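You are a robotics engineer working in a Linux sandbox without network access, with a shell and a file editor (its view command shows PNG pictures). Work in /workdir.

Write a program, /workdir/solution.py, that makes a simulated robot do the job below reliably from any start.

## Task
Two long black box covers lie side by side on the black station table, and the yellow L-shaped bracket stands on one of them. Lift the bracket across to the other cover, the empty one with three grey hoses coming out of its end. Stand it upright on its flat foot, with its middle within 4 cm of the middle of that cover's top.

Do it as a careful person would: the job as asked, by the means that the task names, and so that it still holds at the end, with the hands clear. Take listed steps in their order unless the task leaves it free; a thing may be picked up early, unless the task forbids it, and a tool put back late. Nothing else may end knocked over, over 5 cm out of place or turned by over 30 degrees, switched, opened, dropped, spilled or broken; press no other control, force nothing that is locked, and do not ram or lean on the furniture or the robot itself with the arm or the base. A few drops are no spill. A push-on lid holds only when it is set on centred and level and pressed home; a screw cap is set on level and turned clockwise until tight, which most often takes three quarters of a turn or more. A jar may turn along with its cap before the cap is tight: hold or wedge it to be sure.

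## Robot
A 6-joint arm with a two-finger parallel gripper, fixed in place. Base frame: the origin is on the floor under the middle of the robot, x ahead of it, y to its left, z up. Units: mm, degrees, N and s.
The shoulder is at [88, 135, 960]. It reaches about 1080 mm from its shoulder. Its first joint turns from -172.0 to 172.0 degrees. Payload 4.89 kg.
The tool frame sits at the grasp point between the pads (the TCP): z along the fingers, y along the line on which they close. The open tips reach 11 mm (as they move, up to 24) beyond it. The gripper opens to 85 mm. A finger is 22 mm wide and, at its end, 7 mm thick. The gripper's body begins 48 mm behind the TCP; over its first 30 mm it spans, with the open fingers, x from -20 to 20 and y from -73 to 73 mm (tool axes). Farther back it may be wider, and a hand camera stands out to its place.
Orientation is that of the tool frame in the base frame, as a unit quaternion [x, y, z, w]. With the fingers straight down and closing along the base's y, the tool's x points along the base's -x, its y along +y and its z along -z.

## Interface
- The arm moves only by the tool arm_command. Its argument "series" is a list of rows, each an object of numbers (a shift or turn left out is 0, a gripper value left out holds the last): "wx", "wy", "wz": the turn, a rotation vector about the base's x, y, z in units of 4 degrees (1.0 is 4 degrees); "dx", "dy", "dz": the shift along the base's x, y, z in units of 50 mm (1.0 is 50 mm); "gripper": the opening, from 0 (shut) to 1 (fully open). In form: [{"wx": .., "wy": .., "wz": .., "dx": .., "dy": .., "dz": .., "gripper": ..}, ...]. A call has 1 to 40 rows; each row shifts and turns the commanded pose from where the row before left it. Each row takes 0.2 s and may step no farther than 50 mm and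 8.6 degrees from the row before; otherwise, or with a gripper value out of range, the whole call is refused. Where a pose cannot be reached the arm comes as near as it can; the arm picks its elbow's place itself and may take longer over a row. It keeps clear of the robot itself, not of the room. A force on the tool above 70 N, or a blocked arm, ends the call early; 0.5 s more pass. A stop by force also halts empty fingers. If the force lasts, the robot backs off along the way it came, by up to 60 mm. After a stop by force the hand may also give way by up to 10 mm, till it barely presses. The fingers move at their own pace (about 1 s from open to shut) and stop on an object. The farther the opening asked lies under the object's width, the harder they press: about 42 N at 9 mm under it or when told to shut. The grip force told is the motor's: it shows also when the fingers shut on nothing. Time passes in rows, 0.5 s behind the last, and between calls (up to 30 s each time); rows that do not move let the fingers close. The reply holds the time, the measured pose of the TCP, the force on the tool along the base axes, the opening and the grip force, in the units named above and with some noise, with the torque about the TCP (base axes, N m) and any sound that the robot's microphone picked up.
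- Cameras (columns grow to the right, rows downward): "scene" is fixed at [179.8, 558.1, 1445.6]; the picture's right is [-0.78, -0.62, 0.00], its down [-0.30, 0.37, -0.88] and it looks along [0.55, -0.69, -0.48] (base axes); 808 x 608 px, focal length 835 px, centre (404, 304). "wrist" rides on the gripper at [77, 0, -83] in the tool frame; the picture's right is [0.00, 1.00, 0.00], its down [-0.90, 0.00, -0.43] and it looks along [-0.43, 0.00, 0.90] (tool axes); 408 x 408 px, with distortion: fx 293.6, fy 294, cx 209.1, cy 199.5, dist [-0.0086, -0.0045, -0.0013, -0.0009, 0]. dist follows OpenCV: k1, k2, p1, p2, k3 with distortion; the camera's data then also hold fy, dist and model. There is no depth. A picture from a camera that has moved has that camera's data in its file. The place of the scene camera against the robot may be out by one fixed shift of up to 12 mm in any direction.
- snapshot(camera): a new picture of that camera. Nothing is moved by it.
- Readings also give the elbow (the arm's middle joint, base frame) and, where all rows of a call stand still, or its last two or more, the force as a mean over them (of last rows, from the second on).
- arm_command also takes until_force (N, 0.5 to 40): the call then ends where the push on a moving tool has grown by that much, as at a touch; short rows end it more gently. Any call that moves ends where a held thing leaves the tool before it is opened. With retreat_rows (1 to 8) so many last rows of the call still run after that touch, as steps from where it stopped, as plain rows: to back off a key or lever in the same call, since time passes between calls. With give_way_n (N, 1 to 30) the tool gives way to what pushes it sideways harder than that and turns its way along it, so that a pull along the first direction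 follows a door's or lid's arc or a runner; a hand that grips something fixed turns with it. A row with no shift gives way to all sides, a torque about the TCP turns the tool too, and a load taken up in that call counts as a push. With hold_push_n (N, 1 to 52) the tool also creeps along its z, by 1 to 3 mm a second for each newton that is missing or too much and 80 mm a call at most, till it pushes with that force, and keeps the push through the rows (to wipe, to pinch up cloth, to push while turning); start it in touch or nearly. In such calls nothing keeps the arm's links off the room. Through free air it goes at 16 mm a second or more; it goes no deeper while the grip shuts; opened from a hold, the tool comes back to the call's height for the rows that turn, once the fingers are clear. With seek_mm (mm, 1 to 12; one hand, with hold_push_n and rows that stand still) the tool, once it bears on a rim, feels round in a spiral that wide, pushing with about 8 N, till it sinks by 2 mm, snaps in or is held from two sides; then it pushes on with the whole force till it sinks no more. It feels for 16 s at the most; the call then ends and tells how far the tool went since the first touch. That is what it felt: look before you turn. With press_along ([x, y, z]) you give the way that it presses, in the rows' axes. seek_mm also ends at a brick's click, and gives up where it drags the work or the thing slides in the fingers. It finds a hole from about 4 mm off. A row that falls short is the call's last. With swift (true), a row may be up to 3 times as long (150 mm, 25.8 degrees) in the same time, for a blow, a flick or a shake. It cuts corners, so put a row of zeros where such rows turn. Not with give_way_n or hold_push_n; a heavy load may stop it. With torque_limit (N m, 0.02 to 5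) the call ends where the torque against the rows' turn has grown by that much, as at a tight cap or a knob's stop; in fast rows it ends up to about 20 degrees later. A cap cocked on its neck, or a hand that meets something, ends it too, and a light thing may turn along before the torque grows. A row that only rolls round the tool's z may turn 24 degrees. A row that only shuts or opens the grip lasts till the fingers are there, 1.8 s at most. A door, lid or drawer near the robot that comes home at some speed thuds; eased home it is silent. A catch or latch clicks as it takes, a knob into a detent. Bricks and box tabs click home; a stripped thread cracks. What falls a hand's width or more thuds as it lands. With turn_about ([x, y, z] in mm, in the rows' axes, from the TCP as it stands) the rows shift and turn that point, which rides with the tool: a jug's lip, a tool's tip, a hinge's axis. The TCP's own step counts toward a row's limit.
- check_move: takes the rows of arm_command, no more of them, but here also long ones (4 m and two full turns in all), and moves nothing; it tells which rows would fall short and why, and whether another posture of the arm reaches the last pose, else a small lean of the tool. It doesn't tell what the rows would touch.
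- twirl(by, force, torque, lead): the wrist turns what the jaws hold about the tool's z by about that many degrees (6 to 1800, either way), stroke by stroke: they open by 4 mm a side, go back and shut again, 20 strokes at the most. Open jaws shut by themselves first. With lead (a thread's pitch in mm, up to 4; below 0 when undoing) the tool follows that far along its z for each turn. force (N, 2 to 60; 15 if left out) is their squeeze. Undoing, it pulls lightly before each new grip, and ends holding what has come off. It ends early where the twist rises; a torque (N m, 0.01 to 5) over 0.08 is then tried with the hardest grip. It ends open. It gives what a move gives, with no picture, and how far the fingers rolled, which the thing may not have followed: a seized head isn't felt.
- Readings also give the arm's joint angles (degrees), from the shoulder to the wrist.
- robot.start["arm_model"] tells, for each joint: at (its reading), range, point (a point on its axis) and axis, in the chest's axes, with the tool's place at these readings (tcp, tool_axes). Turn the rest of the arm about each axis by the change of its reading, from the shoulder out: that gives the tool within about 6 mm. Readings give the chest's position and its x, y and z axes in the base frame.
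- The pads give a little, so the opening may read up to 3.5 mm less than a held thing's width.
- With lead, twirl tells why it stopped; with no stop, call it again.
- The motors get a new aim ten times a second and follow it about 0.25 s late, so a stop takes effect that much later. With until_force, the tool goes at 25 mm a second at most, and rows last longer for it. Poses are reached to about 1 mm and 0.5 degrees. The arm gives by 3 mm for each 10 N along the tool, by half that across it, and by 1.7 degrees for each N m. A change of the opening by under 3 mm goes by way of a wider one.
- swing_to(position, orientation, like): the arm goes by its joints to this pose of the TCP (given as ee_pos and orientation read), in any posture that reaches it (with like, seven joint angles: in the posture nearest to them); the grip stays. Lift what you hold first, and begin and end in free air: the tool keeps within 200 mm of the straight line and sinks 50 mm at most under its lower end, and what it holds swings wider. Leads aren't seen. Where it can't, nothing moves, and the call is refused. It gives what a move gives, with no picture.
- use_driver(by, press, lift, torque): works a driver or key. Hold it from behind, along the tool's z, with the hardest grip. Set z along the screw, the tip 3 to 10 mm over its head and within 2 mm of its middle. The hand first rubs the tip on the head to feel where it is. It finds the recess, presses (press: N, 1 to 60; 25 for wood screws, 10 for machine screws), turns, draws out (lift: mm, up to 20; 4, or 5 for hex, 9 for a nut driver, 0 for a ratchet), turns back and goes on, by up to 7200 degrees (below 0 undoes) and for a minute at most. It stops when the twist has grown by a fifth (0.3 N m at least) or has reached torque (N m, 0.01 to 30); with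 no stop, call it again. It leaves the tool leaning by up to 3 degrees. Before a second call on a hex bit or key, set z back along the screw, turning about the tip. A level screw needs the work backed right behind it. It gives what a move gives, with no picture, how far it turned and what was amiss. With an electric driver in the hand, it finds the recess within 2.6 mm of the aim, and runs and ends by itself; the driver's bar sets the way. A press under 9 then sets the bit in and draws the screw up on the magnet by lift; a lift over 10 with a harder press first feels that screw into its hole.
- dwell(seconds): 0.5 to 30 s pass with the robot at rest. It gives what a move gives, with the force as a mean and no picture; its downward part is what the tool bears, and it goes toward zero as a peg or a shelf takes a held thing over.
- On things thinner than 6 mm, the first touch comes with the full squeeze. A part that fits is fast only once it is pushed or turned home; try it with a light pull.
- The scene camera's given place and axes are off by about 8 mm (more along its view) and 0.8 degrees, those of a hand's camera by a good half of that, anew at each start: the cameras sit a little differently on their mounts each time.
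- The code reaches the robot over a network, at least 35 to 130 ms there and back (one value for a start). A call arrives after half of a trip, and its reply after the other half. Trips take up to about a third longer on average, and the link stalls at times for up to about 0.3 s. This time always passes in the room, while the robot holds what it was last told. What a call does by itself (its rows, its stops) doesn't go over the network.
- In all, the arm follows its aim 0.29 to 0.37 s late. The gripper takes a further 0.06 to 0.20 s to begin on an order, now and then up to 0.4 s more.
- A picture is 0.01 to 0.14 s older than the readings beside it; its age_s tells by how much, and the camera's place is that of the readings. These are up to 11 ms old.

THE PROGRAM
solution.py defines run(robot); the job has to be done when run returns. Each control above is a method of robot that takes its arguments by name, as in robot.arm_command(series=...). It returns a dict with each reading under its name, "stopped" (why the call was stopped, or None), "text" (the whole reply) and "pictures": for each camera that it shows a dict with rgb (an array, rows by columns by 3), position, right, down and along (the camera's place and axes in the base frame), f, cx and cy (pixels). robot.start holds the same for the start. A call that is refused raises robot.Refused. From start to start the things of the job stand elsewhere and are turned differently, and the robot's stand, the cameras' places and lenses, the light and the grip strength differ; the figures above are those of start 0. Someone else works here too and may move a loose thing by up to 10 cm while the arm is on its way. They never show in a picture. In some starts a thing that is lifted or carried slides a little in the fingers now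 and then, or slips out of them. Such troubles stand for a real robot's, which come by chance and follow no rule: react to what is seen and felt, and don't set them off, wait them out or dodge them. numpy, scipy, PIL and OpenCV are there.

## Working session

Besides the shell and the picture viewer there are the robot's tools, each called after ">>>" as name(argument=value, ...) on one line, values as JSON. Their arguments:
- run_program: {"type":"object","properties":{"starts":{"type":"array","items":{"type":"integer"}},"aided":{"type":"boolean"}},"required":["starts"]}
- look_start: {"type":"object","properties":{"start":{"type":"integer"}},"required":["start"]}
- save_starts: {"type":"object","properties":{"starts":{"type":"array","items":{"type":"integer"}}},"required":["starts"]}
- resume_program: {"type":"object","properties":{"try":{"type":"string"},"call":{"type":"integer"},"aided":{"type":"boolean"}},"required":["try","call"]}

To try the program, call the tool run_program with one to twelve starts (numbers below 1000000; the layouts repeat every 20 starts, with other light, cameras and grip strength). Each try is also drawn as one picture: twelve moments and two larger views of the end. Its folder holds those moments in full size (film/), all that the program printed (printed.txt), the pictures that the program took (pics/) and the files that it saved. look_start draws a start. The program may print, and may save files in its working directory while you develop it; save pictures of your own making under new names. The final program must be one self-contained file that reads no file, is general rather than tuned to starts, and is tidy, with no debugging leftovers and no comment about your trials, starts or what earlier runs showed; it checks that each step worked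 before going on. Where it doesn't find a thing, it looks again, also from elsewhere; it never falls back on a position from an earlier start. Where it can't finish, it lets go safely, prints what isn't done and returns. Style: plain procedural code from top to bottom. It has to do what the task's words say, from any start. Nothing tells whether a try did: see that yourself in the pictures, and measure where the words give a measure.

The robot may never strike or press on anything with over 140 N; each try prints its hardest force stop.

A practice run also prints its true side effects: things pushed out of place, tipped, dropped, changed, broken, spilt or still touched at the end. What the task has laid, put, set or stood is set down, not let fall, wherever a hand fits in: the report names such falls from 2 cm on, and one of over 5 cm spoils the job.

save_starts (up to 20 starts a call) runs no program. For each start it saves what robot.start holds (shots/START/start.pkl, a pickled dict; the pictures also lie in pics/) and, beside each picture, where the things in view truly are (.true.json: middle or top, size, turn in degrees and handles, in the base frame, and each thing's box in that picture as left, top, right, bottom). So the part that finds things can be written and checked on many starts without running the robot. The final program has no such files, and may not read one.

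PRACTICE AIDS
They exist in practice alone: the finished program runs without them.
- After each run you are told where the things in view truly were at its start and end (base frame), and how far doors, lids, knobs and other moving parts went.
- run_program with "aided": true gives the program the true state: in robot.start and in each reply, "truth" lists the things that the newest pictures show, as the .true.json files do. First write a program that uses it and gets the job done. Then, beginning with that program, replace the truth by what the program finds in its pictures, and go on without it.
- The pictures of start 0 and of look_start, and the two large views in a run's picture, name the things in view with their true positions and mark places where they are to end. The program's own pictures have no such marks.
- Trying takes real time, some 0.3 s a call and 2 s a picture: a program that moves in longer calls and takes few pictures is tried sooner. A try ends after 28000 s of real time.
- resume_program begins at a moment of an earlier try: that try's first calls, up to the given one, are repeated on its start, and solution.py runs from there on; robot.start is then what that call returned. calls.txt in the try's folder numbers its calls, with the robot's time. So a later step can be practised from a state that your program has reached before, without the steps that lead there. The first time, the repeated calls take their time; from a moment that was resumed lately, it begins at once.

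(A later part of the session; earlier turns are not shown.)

>>> run_program(starts=[2010,2011,2012,2013,2014,2015,2016,2017,2018,2019,2020,2021])

```text
start 2010: the program ran to its end; ended at 65 s after 49 calls; force stops 0; side effects: none; picture: runs/019_start2010/film.png
truly, at the start (base frame, mm): yellow bracket middle [635.0, 101.0, 928.0], turned -71.0 degrees; right black cover top [990.0, -30.0, 880.0], turned 0.0 degrees; brass spigot middle [475.0, -410.0, 783.0], turned 0.0 degrees; parts pallet middle [475.0, -378.0, 765.0], turned 0.0 degrees; brass spigot middle [403.0, -410.0, 783.0], turned 0.0 degrees; steel spigot middle [475.0, -478.0, 783.0], turned 0.0 degrees; steel spigot middle [403.0, -478.0, 783.0], turned 0.0 degrees
truly, at the end (base frame, mm): yellow bracket middle [989.0, -32.0, 928.0], turned 0.0 degrees; right black cover top [990.0, -30.0, 880.0], turned 0.0 degrees; top chuck jaw middle [880.0, 151.0, 849.0], slid to 0.0 (shut 0.0, open 12.0); left chuck jaw middle [854.0, 151.0, 804.0], slid to 0.0 (shut 0.0, open 12.0); right chuck jaw middle [907.0, 151.0, 804.0], slid to 0.0 (shut 0.0, open 12.0)
truly, parts that move: top chuck jaw slides from 0 (shut) to 12 (open) mm: 0 at the start, 0 to 0 on the way, 0 at the end; left chuck jaw slides from 0 (shut) to 12 (open) mm: 0 at the start, 0 to 0 on the way, 0 at the end; right chuck jaw slides from 0 (shut) to 12 (open) mm: 0 at the start, 0 to 0 on the way, 0 at the end
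Done: the bracket stands 2 mm from the middle of the other cover.

start 2011: the program ran to its end; ended at 103 s after 80 calls; force stops 0; side effects: none; picture: runs/019_start2011/film.png
truly, at the start (base frame, mm): yellow bracket middle [644.0, 138.0, 928.0], turned -87.0 degrees; right black cover top [990.0, -30.0, 880.0], turned 0.0 degrees
truly, at the end (base frame, mm): yellow bracket middle [991.0, -31.0, 928.0], turned -180.0 degrees; right black cover top [990.0, -30.0, 880.0], turned 0.0 degrees; top chuck jaw middle [880.0, 151.0, 849.0], slid to 0.0 (shut 0.0, open 12.0); left chuck jaw middle [854.0, 151.0, 804.0], slid to 0.0 (shut 0.0, open 12.0); right chuck jaw middle [907.0, 151.0, 804.0], slid to 0.0 (shut 0.0, open 12.0)
truly, parts that move: top chuck jaw slides from 0 (shut) to 12 (open) mm: 0 at the start, 0 to 0 on the way, 0 at the end; left chuck jaw slides from 0 (shut) to 12 (open) mm: 0 at the start, 0 to 0 on the way, 0 at the end; right chuck jaw slides from 0 (shut) to 12 (open) mm: 0 at the start, 0 to 0 on the way, 0 at the end
Correcting: the bracket has moved in the fingers.
Looking again: the bracket moved in the fingers and was put back down.
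Done: the bracket stands 1 mm from the middle of the other cover.

start 2012: the program ran to its end; ended at 102 s after 81 calls; force stops 0; side effects: none; picture: runs/019_start2012/film.png
truly, at the start (base frame, mm): yellow bracket middle [331.0, 421.0, 928.0], turned 47.0 degrees; right black cover top [686.0, 643.0, 880.0], turned 45.0 degrees; brass spigot middle [590.0, 11.0, 783.0], turned 45.0 degrees; steel spigot middle [639.0, -37.0, 783.0], turned 45.0 degrees; parts pallet middle [568.0, 33.0, 765.0], turned 45.0 degrees; brass spigot middle [540.0, -40.0, 783.0], turned 45.0 degrees; steel spigot middle [588.0, -88.0, 783.0], turned 45.0 degrees; steel spigot middle [489.0, -91.0, 783.0], turned 45.0 degrees; steel spigot middle [537.0, -139.0, 783.0], turned 45.0 degrees; rusty spigot middle [863.0, 127.0, 765.0], turned 45.0 degrees
truly, at the end (base frame, mm): yellow bracket middle [685.0, 643.0, 928.0], turned 44.0 degrees; right black cover top [686.0, 643.0, 880.0], turned 45.0 degrees; top chuck jaw middle [480.0, 694.0, 849.0], slid to 0.0 (shut 0.0, open 12.0); left chuck jaw middle [462.0, 675.0, 804.0], slid to 0.0 (shut 0.0, open 12.0); right chuck jaw middle [499.0, 713.0, 804.0], slid to 0.0 (shut 0.0, open 12.0)
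truly, parts that move: top chuck jaw slides from 0 (shut) to 12 (open) mm: 0 at the start, 0 to 0 on the way, 0 at the end; left chuck jaw slides from 0 (shut) to 12 (open) mm: 0 at the start, 0 to 0 on the way, 0 at the end; right chuck jaw slides from 0 (shut) to 12 (open) mm: 0 at the start, 0 to 0 on the way, 0 at the end
Looking again: the bracket does not show where it was.
Correcting: the bracket has moved in the fingers.
Looking again: the bracket moved in the fingers and was put back down.
Done: the bracket stands 1 mm from the middle of the other cover.

start 2013: the program ran to its end; ended at 83 s after 62 calls; force stops 0; side effects: none; picture: runs/019_start2013/film.png
truly, at the start (base frame, mm): yellow bracket middle [331.0, 465.0, 928.0], turned -29.0 degrees; right black cover top [686.0, 643.0, 880.0], turned 45.0 degrees; parts pallet middle [568.0, 33.0, 765.0], turned 45.0 degrees; brass spigot middle [590.0, 11.0, 783.0], turned 45.0 degrees
truly, at the end (base frame, mm): yellow bracket middle [686.0, 641.0, 928.0], turned 44.0 degrees; right black cover top [686.0, 643.0, 880.0], turned 45.0 degrees; top chuck jaw middle [480.0, 694.0, 849.0], slid to 0.0 (shut 0.0, open 12.0); left chuck jaw middle [462.0, 675.0, 804.0], slid to 0.0 (shut 0.0, open 12.0); right chuck jaw middle [499.0, 713.0, 804.0], slid to 0.0 (shut 0.0, open 12.0)
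truly, parts that move: top chuck jaw slides from 0 (shut) to 12 (open) mm: 0 at the start, 0 to 0 on the way, 0 at the end; left chuck jaw slides from 0 (shut) to 12 (open) mm: 0 at the start, 0 to 0 on the way, 0 at the end; right chuck jaw slides from 0 (shut) to 12 (open) mm: 0 at the start, 0 to 0 on the way, 0 at the end
Looking again: the bracket does not show where it was.
Done: the bracket stands 2 mm from the middle of the other cover.

start 2014: the program ran to its end; ended at 65 s after 51 calls; force stops 0; side effects: none; picture: runs/019_start2014/film.png
truly, at the start (base frame, mm): yellow bracket middle [621.0, 122.0, 928.0], turned 55.0 degrees; right black cover top [990.0, 20.0, 880.0], turned 0.0 degrees; top chuck jaw middle [880.0, 201.0, 849.0], slid to 0.0 (shut 0.0, open 12.0); left chuck jaw middle [854.0, 201.0, 804.0], slid to 0.0 (shut 0.0, open 12.0); right chuck jaw middle [907.0, 201.0, 804.0], slid to 0.0 (shut 0.0, open 12.0)
truly, at the end (base frame, mm): yellow bracket middle [989.0, 19.0, 928.0], turned 1.0 degrees; right black cover top [990.0, 20.0, 880.0], turned 0.0 degrees; top chuck jaw middle [880.0, 201.0, 849.0], slid to 0.0 (shut 0.0, open 12.0); left chuck jaw middle [854.0, 201.0, 804.0], slid to 0.0 (shut 0.0, open 12.0); right chuck jaw middle [907.0, 201.0, 804.0], slid to 0.0 (shut 0.0, open 12.0)
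truly, parts that move: top chuck jaw slides from 0 (shut) to 12 (open) mm: 0 at the start, 0 to 0 on the way, 0 at the end; left chuck jaw slides from 0 (shut) to 12 (open) mm: 0 at the start, 0 to 0 on the way, 0 at the end; right chuck jaw slides from 0 (shut) to 12 (open) mm: 0 at the start, 0 to 0 on the way, 0 at the end
Done: the bracket stands 2 mm from the middle of the other cover.

start 2015: the program ran to its end; ended at 74 s after 56 calls; force stops 0; side effects: none; picture: runs/019_start2015/film.png
truly, at the start (base frame, mm): yellow bracket middle [638.0, 140.0, 928.0], turned -79.0 degrees; right black cover top [990.0, -30.0, 880.0], turned 0.0 degrees; parts pallet middle [475.0, -378.0, 765.0], turned 0.0 degrees; brass spigot middle [475.0, -410.0, 783.0], turned 0.0 degrees
truly, at the end (base frame, mm): yellow bracket middle [991.0, -33.0, 928.0], turned 0.0 degrees; right black cover top [990.0, -30.0, 880.0], turned 0.0 degrees; top chuck jaw middle [880.0, 151.0, 849.0], slid to 0.0 (shut 0.0, open 12.0); left chuck jaw middle [854.0, 151.0, 804.0], slid to 0.0 (shut 0.0, open 12.0); right chuck jaw middle [907.0, 151.0, 804.0], slid to 0.0 (shut 0.0, open 12.0)
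truly, parts that move: top chuck jaw slides from 0 (shut) to 12 (open) mm: 0 at the start, 0 to 0 on the way, 0 at the end; left chuck jaw slides from 0 (shut) to 12 (open) mm: 0 at the start, 0 to 0 on the way, 0 at the end; right chuck jaw slides from 0 (shut) to 12 (open) mm: 0 at the start, 0 to 0 on the way, 0 at the end
Looking again: the bracket does not show where it was.
Done: the bracket stands 2 mm from the middle of the other cover.

start 2016: the program ran to its end; ended at 66 s after 56 calls; force stops 0; side effects: none; picture: runs/019_start2016/film.png
truly, at the start (base frame, mm): yellow bracket middle [629.0, 188.0, 928.0], turned 176.0 degrees; right black cover top [990.0, 20.0, 880.0], turned 0.0 degrees
truly, at the end (base frame, mm): yellow bracket middle [988.0, 20.0, 928.0], turned -180.0 degrees; right black cover top [990.0, 20.0, 880.0], turned 0.0 degrees; top chuck jaw middle [880.0, 201.0, 849.0], slid to 0.0 (shut 0.0, open 12.0); left chuck jaw middle [854.0, 201.0, 804.0], slid to 0.0 (shut 0.0, open 12.0); right chuck jaw middle [907.0, 201.0, 804.0], slid to 0.0 (shut 0.0, open 12.0)
truly, parts that move: top chuck jaw slides from 0 (shut) to 12 (open) mm: 0 at the start, 0 to 0 on the way, 0 at the end; left chuck jaw slides from 0 (shut) to 12 (open) mm: 0 at the start, 0 to 0 on the way, 0 at the end; right chuck jaw slides from 0 (shut) to 12 (open) mm: 0 at the start, 0 to 0 on the way, 0 at the end
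Looking again: the bracket does not show where it was.
Done: the bracket stands 2 mm from the middle of the other cover.

start 2017: the program ran to its end; ended at 65 s after 47 calls; force stops 0; side effects: none; picture: runs/019_start2017/film.png
truly, at the start (base frame, mm): yellow bracket middle [305.0, 490.0, 928.0], turned 73.0 degrees; right black cover top [686.0, 643.0, 880.0], turned 45.0 degrees; brass spigot middle [590.0, 10.0, 783.0], turned 45.0 degrees; parts pallet middle [568.0, 33.0, 765.0], turned 45.0 degrees; brass spigot middle [540.0, -40.0, 783.0], turned 45.0 degrees; steel spigot middle [639.0, -38.0, 783.0], turned 45.0 degrees; steel spigot middle [588.0, -89.0, 783.0], turned 45.0 degrees; steel spigot middle [489.0, -91.0, 783.0], turned 45.0 degrees; steel spigot middle [537.0, -139.0, 783.0], turned 45.0 degrees
truly, at the end (base frame, mm): yellow bracket middle [686.0, 642.0, 928.0], turned 46.0 degrees; right black cover top [686.0, 643.0, 880.0], turned 45.0 degrees; top chuck jaw middle [480.0, 694.0, 849.0], slid to 0.0 (shut 0.0, open 12.0); left chuck jaw middle [462.0, 675.0, 804.0], slid to 0.0 (shut 0.0, open 12.0); right chuck jaw middle [499.0, 712.0, 804.0], slid to 0.0 (shut 0.0, open 12.0)
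truly, parts that move: top chuck jaw slides from 0 (shut) to 12 (open) mm: 0 at the start, 0 to 0 on the way, 0 at the end; left chuck jaw slides from 0 (shut) to 12 (open) mm: 0 at the start, 0 to 0 on the way, 0 at the end; right chuck jaw slides from 0 (shut) to 12 (open) mm: 0 at the start, 0 to 0 on the way, 0 at the end
Done: the bracket stands 2 mm from the middle of the other cover.

start 2018: the program ran to its end; ended at 65 s after 47 calls; force stops 0; side effects: none; picture: runs/019_start2018/film.png
truly, at the start (base frame, mm): yellow bracket middle [638.0, 108.0, 928.0], turned 106.0 degrees; right black cover top [990.0, -30.0, 880.0], turned 0.0 degrees
truly, at the end (base frame, mm): yellow bracket middle [989.0, -31.0, 928.0], turned -180.0 degrees; right black cover top [990.0, -30.0, 880.0], turned 0.0 degrees; top chuck jaw middle [880.0, 151.0, 849.0], slid to 0.0 (shut 0.0, open 12.0); left chuck jaw middle [854.0, 151.0, 804.0], slid to 0.0 (shut 0.0, open 12.0); right chuck jaw middle [907.0, 151.0, 804.0], slid to 0.0 (shut 0.0, open 12.0)
truly, parts that move: top chuck jaw slides from 0 (shut) to 12 (open) mm: 0 at the start, 0 to 0 on the way, 0 at the end; left chuck jaw slides from 0 (shut) to 12 (open) mm: 0 at the start, 0 to 0 on the way, 0 at the end; right chuck jaw slides from 0 (shut) to 12 (open) mm: 0 at the start, 0 to 0 on the way, 0 at the end
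Done: the bracket stands 2 mm from the middle of the other cover.

start 2019: the program ran to its end; ended at 165 s after 110 calls; force stops 0; side effects: none; picture: runs/019_start2019/film.png
truly, at the start (base frame, mm): yellow bracket middle [484.0, -313.0, 928.0], turned 139.0 degrees; right black cover top [644.0, -686.0, 880.0], turned -45.0 degrees
truly, at the end (base frame, mm): yellow bracket middle [643.0, -687.0, 928.0], turned 135.0 degrees; right black cover top [644.0, -686.0, 880.0], turned -45.0 degrees; top chuck jaw middle [694.0, -480.0, 849.0], slid to 0.0 (shut 0.0, open 12.0); left chuck jaw middle [676.0, -461.0, 804.0], slid to 0.0 (shut 0.0, open 12.0); right chuck jaw middle [713.0, -499.0, 804.0], slid to 0.0 (shut 0.0, open 12.0)
truly, parts that move: top chuck jaw slides from 0 (shut) to 12 (open) mm: 0 at the start, 0 to 0 on the way, 0 at the end; left chuck jaw slides from 0 (shut) to 12 (open) mm: 0 at the start, 0 to 0 on the way, 0 at the end; right chuck jaw slides from 0 (shut) to 12 (open) mm: 0 at the start, 0 to 0 on the way, 0 at the end
Looking again: the bracket slipped out of the fingers on the way.
Done: the bracket stands 1 mm from the middle of the other cover.

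start 2020: the program ran to its end; ended at 72 s after 58 calls; force stops 0; side effects: none; picture: runs/019_start2020/film.png
truly, at the start (base frame, mm): yellow bracket middle [569.0, 107.0, 928.0], turned 102.0 degrees; right black cover top [990.0, -30.0, 880.0], turned 0.0 degrees; top chuck jaw middle [880.0, 151.0, 849.0], slid to 0.0 (shut 0.0, open 12.0); left chuck jaw middle [854.0, 151.0, 804.0], slid to 0.0 (shut 0.0, open 12.0); right chuck jaw middle [907.0, 151.0, 804.0], slid to 0.0 (shut 0.0, open 12.0)
truly, at the end (base frame, mm): yellow bracket middle [992.0, -29.0, 928.0], turned 179.0 degrees; right black cover top [990.0, -30.0, 880.0], turned 0.0 degrees; top chuck jaw middle [880.0, 151.0, 849.0], slid to 0.0 (shut 0.0, open 12.0); left chuck jaw middle [854.0, 151.0, 804.0], slid to 0.0 (shut 0.0, open 12.0); right chuck jaw middle [907.0, 151.0, 804.0], slid to 0.0 (shut 0.0, open 12.0)
truly, parts that move: top chuck jaw slides from 0 (shut) to 12 (open) mm: 0 at the start, 0 to 0 on the way, 0 at the end; left chuck jaw slides from 0 (shut) to 12 (open) mm: 0 at the start, 0 to 0 on the way, 0 at the end; right chuck jaw slides from 0 (shut) to 12 (open) mm: 0 at the start, 0 to 0 on the way, 0 at the end
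Looking again: the bracket does not show where it was.
Done: the bracket stands 2 mm from the middle of the other cover.

start 2021: the program ran to its end; ended at 67 s after 49 calls; force stops 0; side effects: none; picture: runs/019_start2021/film.png
truly, at the start (base frame, mm): yellow bracket middle [498.0, -310.0, 928.0], turned -93.0 degrees; right black cover top [644.0, -686.0, 880.0], turned -45.0 degrees
truly, at the end (base frame, mm): yellow bracket middle [643.0, -686.0, 928.0], turned -46.0 degrees; right black cover top [644.0, -686.0, 880.0], turned -45.0 degrees; top chuck jaw middle [694.0, -480.0, 849.0], slid to 0.0 (shut 0.0, open 12.0); left chuck jaw middle [676.0, -461.0, 804.0], slid to 0.0 (shut 0.0, open 12.0); right chuck jaw middle [713.0, -499.0, 804.0], slid to 0.0 (shut 0.0, open 12.0)
truly, parts that move: top chuck jaw slides from 0 (shut) to 12 (open) mm: 0 at the start, 0 to 0 on the way, 0 at the end; left chuck jaw slides from 0 (shut) to 12 (open) mm: 0 at the start, 0 to 0 on the way, 0 at the end; right chuck jaw slides from 0 (shut) to 12 (open) mm: 0 at the start, 0 to 0 on the way, 0 at the end
Done: the bracket stands 1 mm from the middle of the other cover.
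```

View /workdir/runs/019_start2019/film.png

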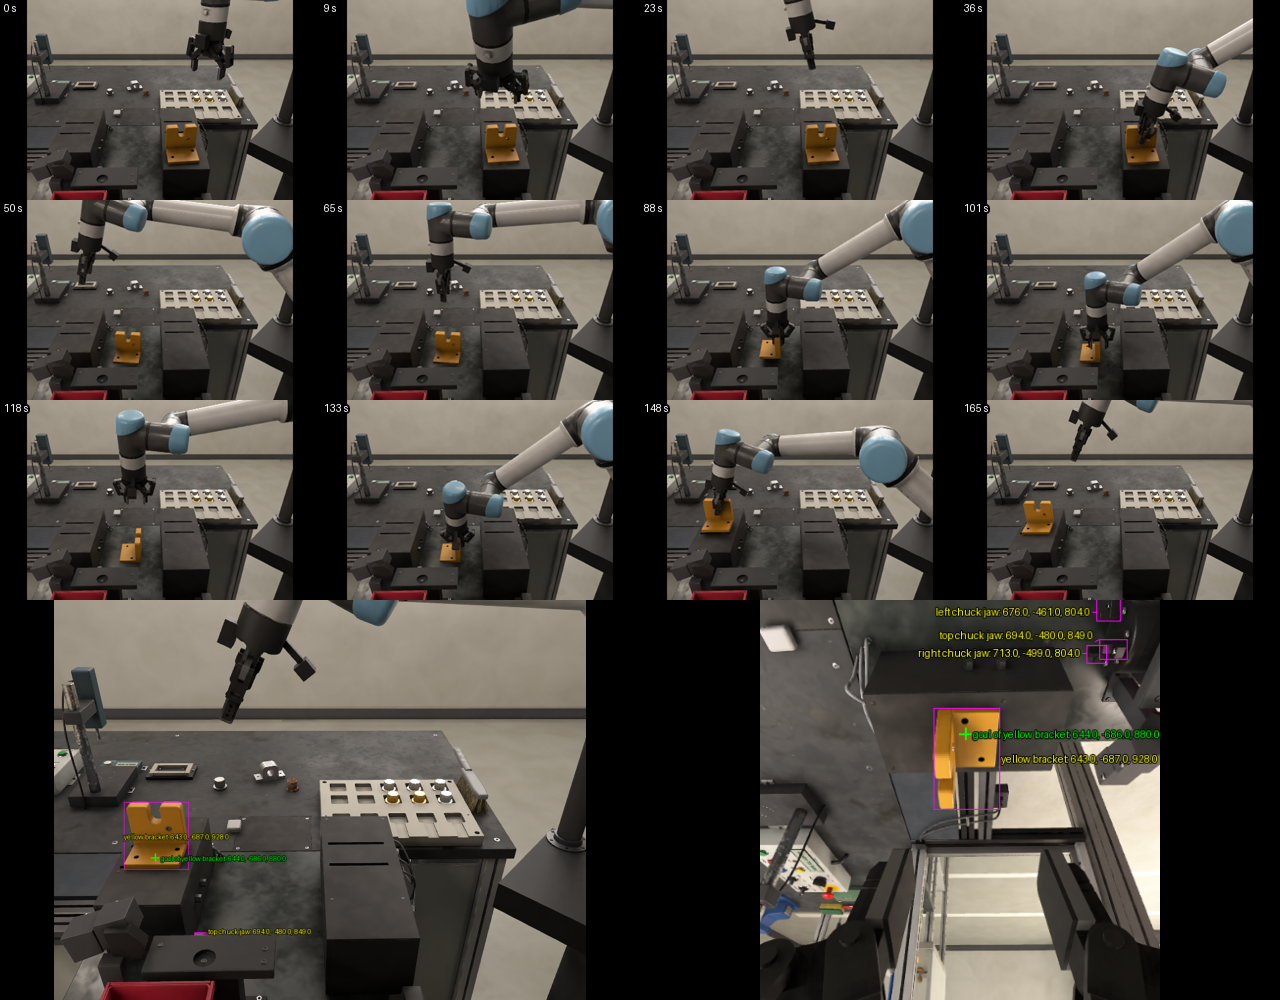

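View /workdir/runs/019_start2011/film.png

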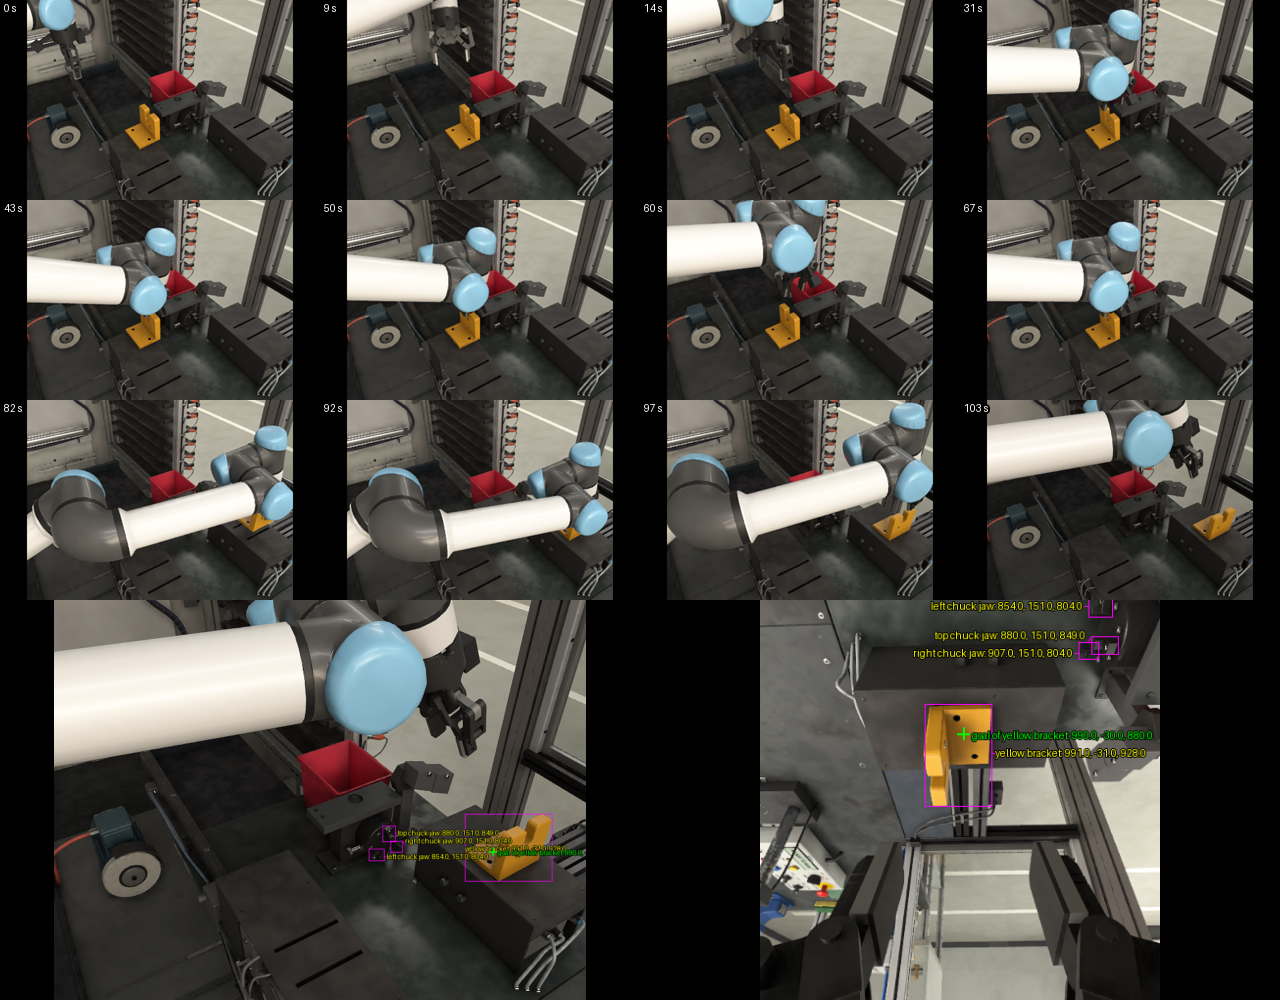

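```bash
cd /workdir && cp solution.py clean_019.py; ls runs/019_start2013; cut -c1-160 runs/019_start2013/calls.txt | head -70; cat pv.py
```

```text
calls.txt
film
film.png
pics
printed.txt
solution.py
1 0.1 s snapshot
2 0.7 s check_move
3 3.7 s arm_command
4 3.9 s snapshot
5 4.2 s check_move
6 8.8 s arm_command
7 9.0 s snapshot
8 9.4 s check_move
9 12.7 s arm_command
10 12.8 s snapshot
11 14.2 s check_move
12 17.6 s arm_command
13 17.8 s snapshot
14 18.2 s check_move
15 21.6 s arm_command
16 21.7 s snapshot
17 23.1 s check_move
18 23.3 s check_move
19 23.4 s check_move
20 23.6 s check_move
21 23.7 s check_move
22 25.7 s arm_command
23 29.2 s arm_command
24 29.3 s snapshot
25 29.5 s snapshot
26 33.8 s arm_command
27 33.9 s check_move
28 37.3 s arm_command
29 37.4 s snapshot
30 38.2 s check_move
31 38.3 s check_move
32 38.5 s check_move
33 38.6 s check_move
34 38.8 s check_move
35 38.9 s check_move
36 39.1 s check_move
37 41.1 s arm_command
38 45.0 s arm_command
39 45.1 s snapshot
40 48.0 s arm_command
41 48.1 s snapshot
42 52.0 s arm_command
43 52.2 s snapshot
44 54.3 s arm_command
45 56.1 s arm_command
46 57.4 s dwell
47 57.5 s snapshot
48 62.2 s arm_command
49 62.4 s snapshot
50 62.6 s check_move
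51 65.2 s arm_command
52 67.4 s arm_command
53 68.7 s dwell
54 70.1 s arm_command
55 71.4 s dwell
56 72.6 s dwell
57 75.5 s arm_command
58 78.0 s arm_command
59 78.1 s snapshot
60 78.4 s check_move
61 82.9 s arm_command
62 83.0 s snapshot
import sys,glob,cv2,json,numpy as np
ims=[]
fs=sorted(glob.glob(f'runs/{sys.argv[1]}/pics/*.png'))[int(sys.argv[2]):int(sys.argv[3])]
for f in fs:
    im=cv2.resize(cv2.imread(f),(230,230),interpolation=cv2.INTER_AREA); n=f.split('/')[-1][:3]; cv2.putText(im,n,(5,22),0,.7,(0,255,0),2); ims.append(im)
    try: print(n,np.round(json.load(open(f[:-4]+'.json'))['position']),end='; ')
    except Exception as e: pass
while len(ims)%6: ims.append(ims[0]*0)
cv2.imwrite(sys.argv[4],np.vstack([np.hstack(ims[j:j+6]) for j in range(0,len(ims),6)]))
```

>>> run_program(starts=[3002,3003,3004,3005,3006,3007,3008,3009,3010,3011,3012,3013])

```text
start 3002: the program ran to its end; ended at 67 s after 52 calls; force stops 0; side effects: none; picture: runs/020_start3002/film.png
truly, at the start (base frame, mm): yellow bracket middle [630.0, 126.0, 928.0], turned 13.0 degrees; right black cover top [990.0, 20.0, 880.0], turned 0.0 degrees
truly, at the end (base frame, mm): yellow bracket middle [990.0, 20.0, 928.0], turned 0.0 degrees; right black cover top [990.0, 20.0, 880.0], turned 0.0 degrees; top chuck jaw middle [880.0, 201.0, 849.0], slid to 0.0 (shut 0.0, open 12.0); left chuck jaw middle [854.0, 201.0, 804.0], slid to 0.0 (shut 0.0, open 12.0); right chuck jaw middle [907.0, 201.0, 804.0], slid to 0.0 (shut 0.0, open 12.0)
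truly, parts that move: top chuck jaw slides from 0 (shut) to 12 (open) mm: 0 at the start, 0 to 0 on the way, 0 at the end; left chuck jaw slides from 0 (shut) to 12 (open) mm: 0 at the start, 0 to 0 on the way, 0 at the end; right chuck jaw slides from 0 (shut) to 12 (open) mm: 0 at the start, 0 to 0 on the way, 0 at the end
Looking again: the bracket does not show where it was.
Done: the bracket stands 1 mm from the middle of the other cover.

start 3003: the program ran to its end; ended at 72 s after 74 calls; force stops 0; side effects: none; picture: runs/020_start3003/film.png
truly, at the start (base frame, mm): yellow bracket middle [668.0, 136.0, 928.0], turned 114.0 degrees; right black cover top [1040.0, 20.0, 880.0], turned 0.0 degrees
truly, at the end (base frame, mm): yellow bracket middle [1040.0, 19.0, 928.0], turned 180.0 degrees; right black cover top [1040.0, 20.0, 880.0], turned 0.0 degrees; top chuck jaw middle [930.0, 201.0, 849.0], slid to 0.0 (shut 0.0, open 12.0); left chuck jaw middle [904.0, 201.0, 804.0], slid to 0.0 (shut 0.0, open 12.0); right chuck jaw middle [957.0, 201.0, 804.0], slid to 0.0 (shut 0.0, open 12.0)
truly, parts that move: top chuck jaw slides from 0 (shut) to 12 (open) mm: 0 at the start, 0 to 0 on the way, 0 at the end; left chuck jaw slides from 0 (shut) to 12 (open) mm: 0 at the start, 0 to 0 on the way, 0 at the end; right chuck jaw slides from 0 (shut) to 12 (open) mm: 0 at the start, 0 to 0 on the way, 0 at the end
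Looking again: the bracket does not show where it was.
Done: the bracket stands 0 mm from the middle of the other cover.

start 3004: the program ran to its end; ended at 62 s after 49 calls; force stops 0; side effects: none; picture: runs/020_start3004/film.png
truly, at the start (base frame, mm): yellow bracket middle [581.0, 89.0, 928.0], turned -86.0 degrees; right black cover top [990.0, -30.0, 880.0], turned 0.0 degrees
truly, at the end (base frame, mm): yellow bracket middle [989.0, -29.0, 928.0], turned 1.0 degrees; right black cover top [990.0, -30.0, 880.0], turned 0.0 degrees; top chuck jaw middle [880.0, 151.0, 849.0], slid to 0.0 (shut 0.0, open 12.0); left chuck jaw middle [854.0, 151.0, 804.0], slid to 0.0 (shut 0.0, open 12.0); right chuck jaw middle [907.0, 151.0, 804.0], slid to 0.0 (shut 0.0, open 12.0)
truly, parts that move: top chuck jaw slides from 0 (shut) to 12 (open) mm: 0 at the start, 0 to 0 on the way, 0 at the end; left chuck jaw slides from 0 (shut) to 12 (open) mm: 0 at the start, 0 to 0 on the way, 0 at the end; right chuck jaw slides from 0 (shut) to 12 (open) mm: 0 at the start, 0 to 0 on the way, 0 at the end
Done: the bracket stands 3 mm from the middle of the other cover.

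start 3005: the program ran to its end; ended at 113 s after 79 calls; force stops 0; side effects: none; picture: runs/020_start3005/film.png
truly, at the start (base frame, mm): yellow bracket middle [453.0, -312.0, 928.0], turned -180.0 degrees; right black cover top [644.0, -686.0, 880.0], turned -45.0 degrees
truly, at the end (base frame, mm): yellow bracket middle [643.0, -686.0, 928.0], turned 136.0 degrees; right black cover top [644.0, -686.0, 880.0], turned -45.0 degrees; top chuck jaw middle [694.0, -480.0, 849.0], slid to 0.0 (shut 0.0, open 12.0); left chuck jaw middle [676.0, -461.0, 804.0], slid to 0.0 (shut 0.0, open 12.0); right chuck jaw middle [713.0, -499.0, 804.0], slid to 0.0 (shut 0.0, open 12.0)
truly, parts that move: top chuck jaw slides from 0 (shut) to 12 (open) mm: 0 at the start, 0 to 0 on the way, 0 at the end; left chuck jaw slides from 0 (shut) to 12 (open) mm: 0 at the start, 0 to 0 on the way, 0 at the end; right chuck jaw slides from 0 (shut) to 12 (open) mm: 0 at the start, 0 to 0 on the way, 0 at the end
Looking again: the bracket slipped out of the fingers on the way.
Done: the bracket stands 0 mm from the middle of the other cover.

start 3006: the program ran to its end; ended at 65 s after 49 calls; force stops 0; side effects: none; picture: runs/020_start3006/film.png
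truly, at the start (base frame, mm): yellow bracket middle [652.0, 60.0, 928.0], turned 19.0 degrees; right black cover top [1040.0, -30.0, 880.0], turned 0.0 degrees; parts pallet middle [525.0, -378.0, 765.0], turned 0.0 degrees; brass spigot middle [525.0, -410.0, 783.0], turned 0.0 degrees; brass spigot middle [453.0, -410.0, 783.0], turned 0.0 degrees; steel spigot middle [525.0, -478.0, 783.0], turned 0.0 degrees; steel spigot middle [381.0, -410.0, 783.0], turned 0.0 degrees
truly, at the end (base frame, mm): yellow bracket middle [1038.0, -30.0, 928.0], turned 0.0 degrees; right black cover top [1040.0, -30.0, 880.0], turned 0.0 degrees; top chuck jaw middle [930.0, 151.0, 849.0], slid to 0.0 (shut 0.0, open 12.0); left chuck jaw middle [904.0, 151.0, 804.0], slid to 0.0 (shut 0.0, open 12.0); right chuck jaw middle [957.0, 151.0, 804.0], slid to 0.0 (shut 0.0, open 12.0)
truly, parts that move: top chuck jaw slides from 0 (shut) to 12 (open) mm: 0 at the start, 0 to 0 on the way, 0 at the end; left chuck jaw slides from 0 (shut) to 12 (open) mm: 0 at the start, 0 to 0 on the way, 0 at the end; right chuck jaw slides from 0 (shut) to 12 (open) mm: 0 at the start, 0 to 0 on the way, 0 at the end
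Done: the bracket stands 3 mm from the middle of the other cover.

start 3007: the program ran to its end; ended at 180 s after 144 calls; force stops 0; side effects: none; picture: runs/020_start3007/film.png
truly, at the start (base frame, mm): yellow bracket middle [644.0, 98.0, 928.0], turned -123.0 degrees; right black cover top [1040.0, -30.0, 880.0], turned 0.0 degrees
truly, at the end (base frame, mm): yellow bracket middle [1040.0, -32.0, 928.0], turned 0.0 degrees; right black cover top [1040.0, -30.0, 880.0], turned 0.0 degrees; top chuck jaw middle [930.0, 151.0, 849.0], slid to 0.0 (shut 0.0, open 12.0); left chuck jaw middle [904.0, 151.0, 804.0], slid to 0.0 (shut 0.0, open 12.0); right chuck jaw middle [957.0, 151.0, 804.0], slid to 0.0 (shut 0.0, open 12.0)
truly, parts that move: top chuck jaw slides from 0 (shut) to 12 (open) mm: 0 at the start, 0 to 0 on the way, 0 at the end; right chuck jaw slides from 0 (shut) to 12 (open) mm: 0 at the start, 0 to 0 on the way, 0 at the end; left chuck jaw slides from 0 (shut) to 12 (open) mm: 0 at the start, 0 to 0 on the way, 0 at the end
Looking again: the bracket slipped out of the fingers on the way.
Done: the bracket stands 1 mm from the middle of the other cover.

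start 3008: the program ran to its end; ended at 68 s after 56 calls; force stops 0; side effects: none; picture: runs/020_start3008/film.png
truly, at the start (base frame, mm): yellow bracket middle [597.0, 88.0, 928.0], turned 27.0 degrees; right black cover top [990.0, -30.0, 880.0], turned 0.0 degrees; parts pallet middle [475.0, -378.0, 765.0], turned 0.0 degrees; brass spigot middle [475.0, -410.0, 783.0], turned 0.0 degrees; brass spigot middle [403.0, -410.0, 783.0], turned 0.0 degrees; steel spigot middle [331.0, -410.0, 783.0], turned 0.0 degrees; steel spigot middle [475.0, -478.0, 783.0], turned 0.0 degrees; steel spigot middle [403.0, -478.0, 783.0], turned 0.0 degrees
truly, at the end (base frame, mm): yellow bracket middle [991.0, -29.0, 928.0], turned -1.0 degrees; right black cover top [990.0, -30.0, 880.0], turned 0.0 degrees; top chuck jaw middle [880.0, 151.0, 849.0], slid to 0.0 (shut 0.0, open 12.0); left chuck jaw middle [854.0, 151.0, 804.0], slid to 0.0 (shut 0.0, open 12.0); right chuck jaw middle [907.0, 151.0, 804.0], slid to 0.0 (shut 0.0, open 12.0)
truly, parts that move: top chuck jaw slides from 0 (shut) to 12 (open) mm: 0 at the start, 0 to 0 on the way, 0 at the end; left chuck jaw slides from 0 (shut) to 12 (open) mm: 0 at the start, 0 to 0 on the way, 0 at the end; right chuck jaw slides from 0 (shut) to 12 (open) mm: 0 at the start, 0 to 0 on the way, 0 at the end
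Looking again: the bracket does not show where it was.
Done: the bracket stands 1 mm from the middle of the other cover.

start 3009: the program ran to its end; ended at 351 s after 198 calls; force stops 0; side effects: bracket tipped; picture: runs/020_start3009/film.png
truly, at the start (base frame, mm): yellow bracket middle [657.0, 122.0, 928.0], turned 143.0 degrees; right black cover top [1040.0, -30.0, 880.0], turned 0.0 degrees
truly, at the end (base frame, mm): yellow bracket middle [856.0, -15.0, 761.0], turned -27.0 degrees; right black cover top [1040.0, -30.0, 880.0], turned 0.0 degrees; top chuck jaw middle [930.0, 151.0, 849.0], slid to 0.0 (shut 0.0, open 12.0); left chuck jaw middle [904.0, 151.0, 804.0], slid to 0.0 (shut 0.0, open 12.0); right chuck jaw middle [957.0, 151.0, 804.0], slid to 0.0 (shut 0.0, open 12.0)
truly, parts that move: top chuck jaw slides from 0 (shut) to 12 (open) mm: 0 at the start, 0 to 0 on the way, 0 at the end; left chuck jaw slides from 0 (shut) to 12 (open) mm: 0 at the start, 0 to 0 on the way, 0 at the end; right chuck jaw slides from 0 (shut) to 12 (open) mm: 0 at the start, 0 to 0 on the way, 0 at the end
Looking again: the bracket does not show where it was.
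Looking again: the bracket slipped out of the fingers on the way.
Looking again: the fingers do not bear the bracket after the lift.
Looking again: the hand was stopped on its way to the bracket.
Looking again: the fingers do not bear the bracket after the lift.
Not done: the pictures do not show how and where the bracket lies.

start 3010: the program ran to its end; ended at 87 s after 66 calls; force stops 0; side effects: none; picture: runs/020_start3010/film.png
truly, at the start (base frame, mm): yellow bracket middle [635.0, 101.0, 928.0], turned -71.0 degrees; right black cover top [990.0, -30.0, 880.0], turned 0.0 degrees
truly, at the end (base frame, mm): yellow bracket middle [990.0, -30.0, 928.0], turned 0.0 degrees; right black cover top [990.0, -30.0, 880.0], turned 0.0 degrees; top chuck jaw middle [880.0, 151.0, 849.0], slid to 0.0 (shut 0.0, open 12.0); left chuck jaw middle [854.0, 151.0, 804.0], slid to 0.0 (shut 0.0, open 12.0); right chuck jaw middle [907.0, 151.0, 804.0], slid to 0.0 (shut 0.0, open 12.0)
truly, parts that move: top chuck jaw slides from 0 (shut) to 12 (open) mm: 0 at the start, 0 to 0 on the way, 0 at the end; left chuck jaw slides from 0 (shut) to 12 (open) mm: 0 at the start, 0 to 0 on the way, 0 at the end; right chuck jaw slides from 0 (shut) to 12 (open) mm: 0 at the start, 0 to 0 on the way, 0 at the end
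Looking again: the fingers do not bear the bracket after the lift.
Done: the bracket stands 1 mm from the middle of the other cover.

start 3011: the program ran to its end; ended at 89 s after 67 calls; force stops 0; side effects: none; picture: runs/020_start3011/film.png
truly, at the start (base frame, mm): yellow bracket middle [644.0, 138.0, 928.0], turned -87.0 degrees; right black cover top [990.0, -30.0, 880.0], turned 0.0 degrees
truly, at the end (base frame, mm): yellow bracket middle [994.0, -32.0, 928.0], turned -1.0 degrees; right black cover top [990.0, -30.0, 880.0], turned 0.0 degrees; top chuck jaw middle [880.0, 151.0, 849.0], slid to 0.0 (shut 0.0, open 12.0); left chuck jaw middle [854.0, 151.0, 804.0], slid to 0.0 (shut 0.0, open 12.0); right chuck jaw middle [907.0, 151.0, 804.0], slid to 0.0 (shut 0.0, open 12.0)
truly, parts that move: top chuck jaw slides from 0 (shut) to 12 (open) mm: 0 at the start, 0 to 0 on the way, 0 at the end; left chuck jaw slides from 0 (shut) to 12 (open) mm: 0 at the start, 0 to 0 on the way, 0 at the end; right chuck jaw slides from 0 (shut) to 12 (open) mm: 0 at the start, 0 to 0 on the way, 0 at the end
Looking again: the bracket does not show where it was.
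Done: the bracket stands 0 mm from the middle of the other cover.

start 3012: the program ran to its end; ended at 68 s after 54 calls; force stops 0; side effects: none; picture: runs/020_start3012/film.png
truly, at the start (base frame, mm): yellow bracket middle [331.0, 421.0, 928.0], turned 47.0 degrees; right black cover top [686.0, 643.0, 880.0], turned 45.0 degrees; top chuck jaw middle [480.0, 694.0, 849.0], slid to 0.0 (shut 0.0, open 12.0)
truly, at the end (base frame, mm): yellow bracket middle [686.0, 643.0, 928.0], turned 46.0 degrees; right black cover top [686.0, 643.0, 880.0], turned 45.0 degrees; top chuck jaw middle [480.0, 694.0, 849.0], slid to 0.0 (shut 0.0, open 12.0); left chuck jaw middle [462.0, 675.0, 804.0], slid to 0.0 (shut 0.0, open 12.0); right chuck jaw middle [499.0, 712.0, 804.0], slid to 0.0 (shut 0.0, open 12.0)
truly, parts that move: top chuck jaw slides from 0 (shut) to 12 (open) mm: 0 at the start, 0 to 0 on the way, 0 at the end; left chuck jaw slides from 0 (shut) to 12 (open) mm: 0 at the start, 0 to 0 on the way, 0 at the end; right chuck jaw slides from 0 (shut) to 12 (open) mm: 0 at the start, 0 to 0 on the way, 0 at the end
Looking again: the bracket does not show where it was.
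Done: the bracket stands 1 mm from the middle of the other cover.

start 3013: the program ran to its end; ended at 64 s after 47 calls; force stops 0; side effects: none; picture: runs/020_start3013/film.png
truly, at the start (base frame, mm): yellow bracket middle [331.0, 465.0, 928.0], turned -29.0 degrees; right black cover top [686.0, 643.0, 880.0], turned 45.0 degrees; brass spigot middle [590.0, 10.0, 783.0], turned 45.0 degrees; parts pallet middle [568.0, 33.0, 765.0], turned 45.0 degrees
truly, at the end (base frame, mm): yellow bracket middle [687.0, 643.0, 928.0], turned 45.0 degrees; right black cover top [686.0, 643.0, 880.0], turned 45.0 degrees; top chuck jaw middle [480.0, 694.0, 849.0], slid to 0.0 (shut 0.0, open 12.0); left chuck jaw middle [462.0, 675.0, 804.0], slid to 0.0 (shut 0.0, open 12.0); right chuck jaw middle [499.0, 712.0, 804.0], slid to 0.0 (shut 0.0, open 12.0)
truly, parts that move: top chuck jaw slides from 0 (shut) to 12 (open) mm: 0 at the start, 0 to 0 on the way, 0 at the end; left chuck jaw slides from 0 (shut) to 12 (open) mm: 0 at the start, 0 to 0 on the way, 0 at the end; right chuck jaw slides from 0 (shut) to 12 (open) mm: 0 at the start, 0 to 0 on the way, 0 at the end
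Done: the bracket stands 1 mm from the middle of the other cover.
```

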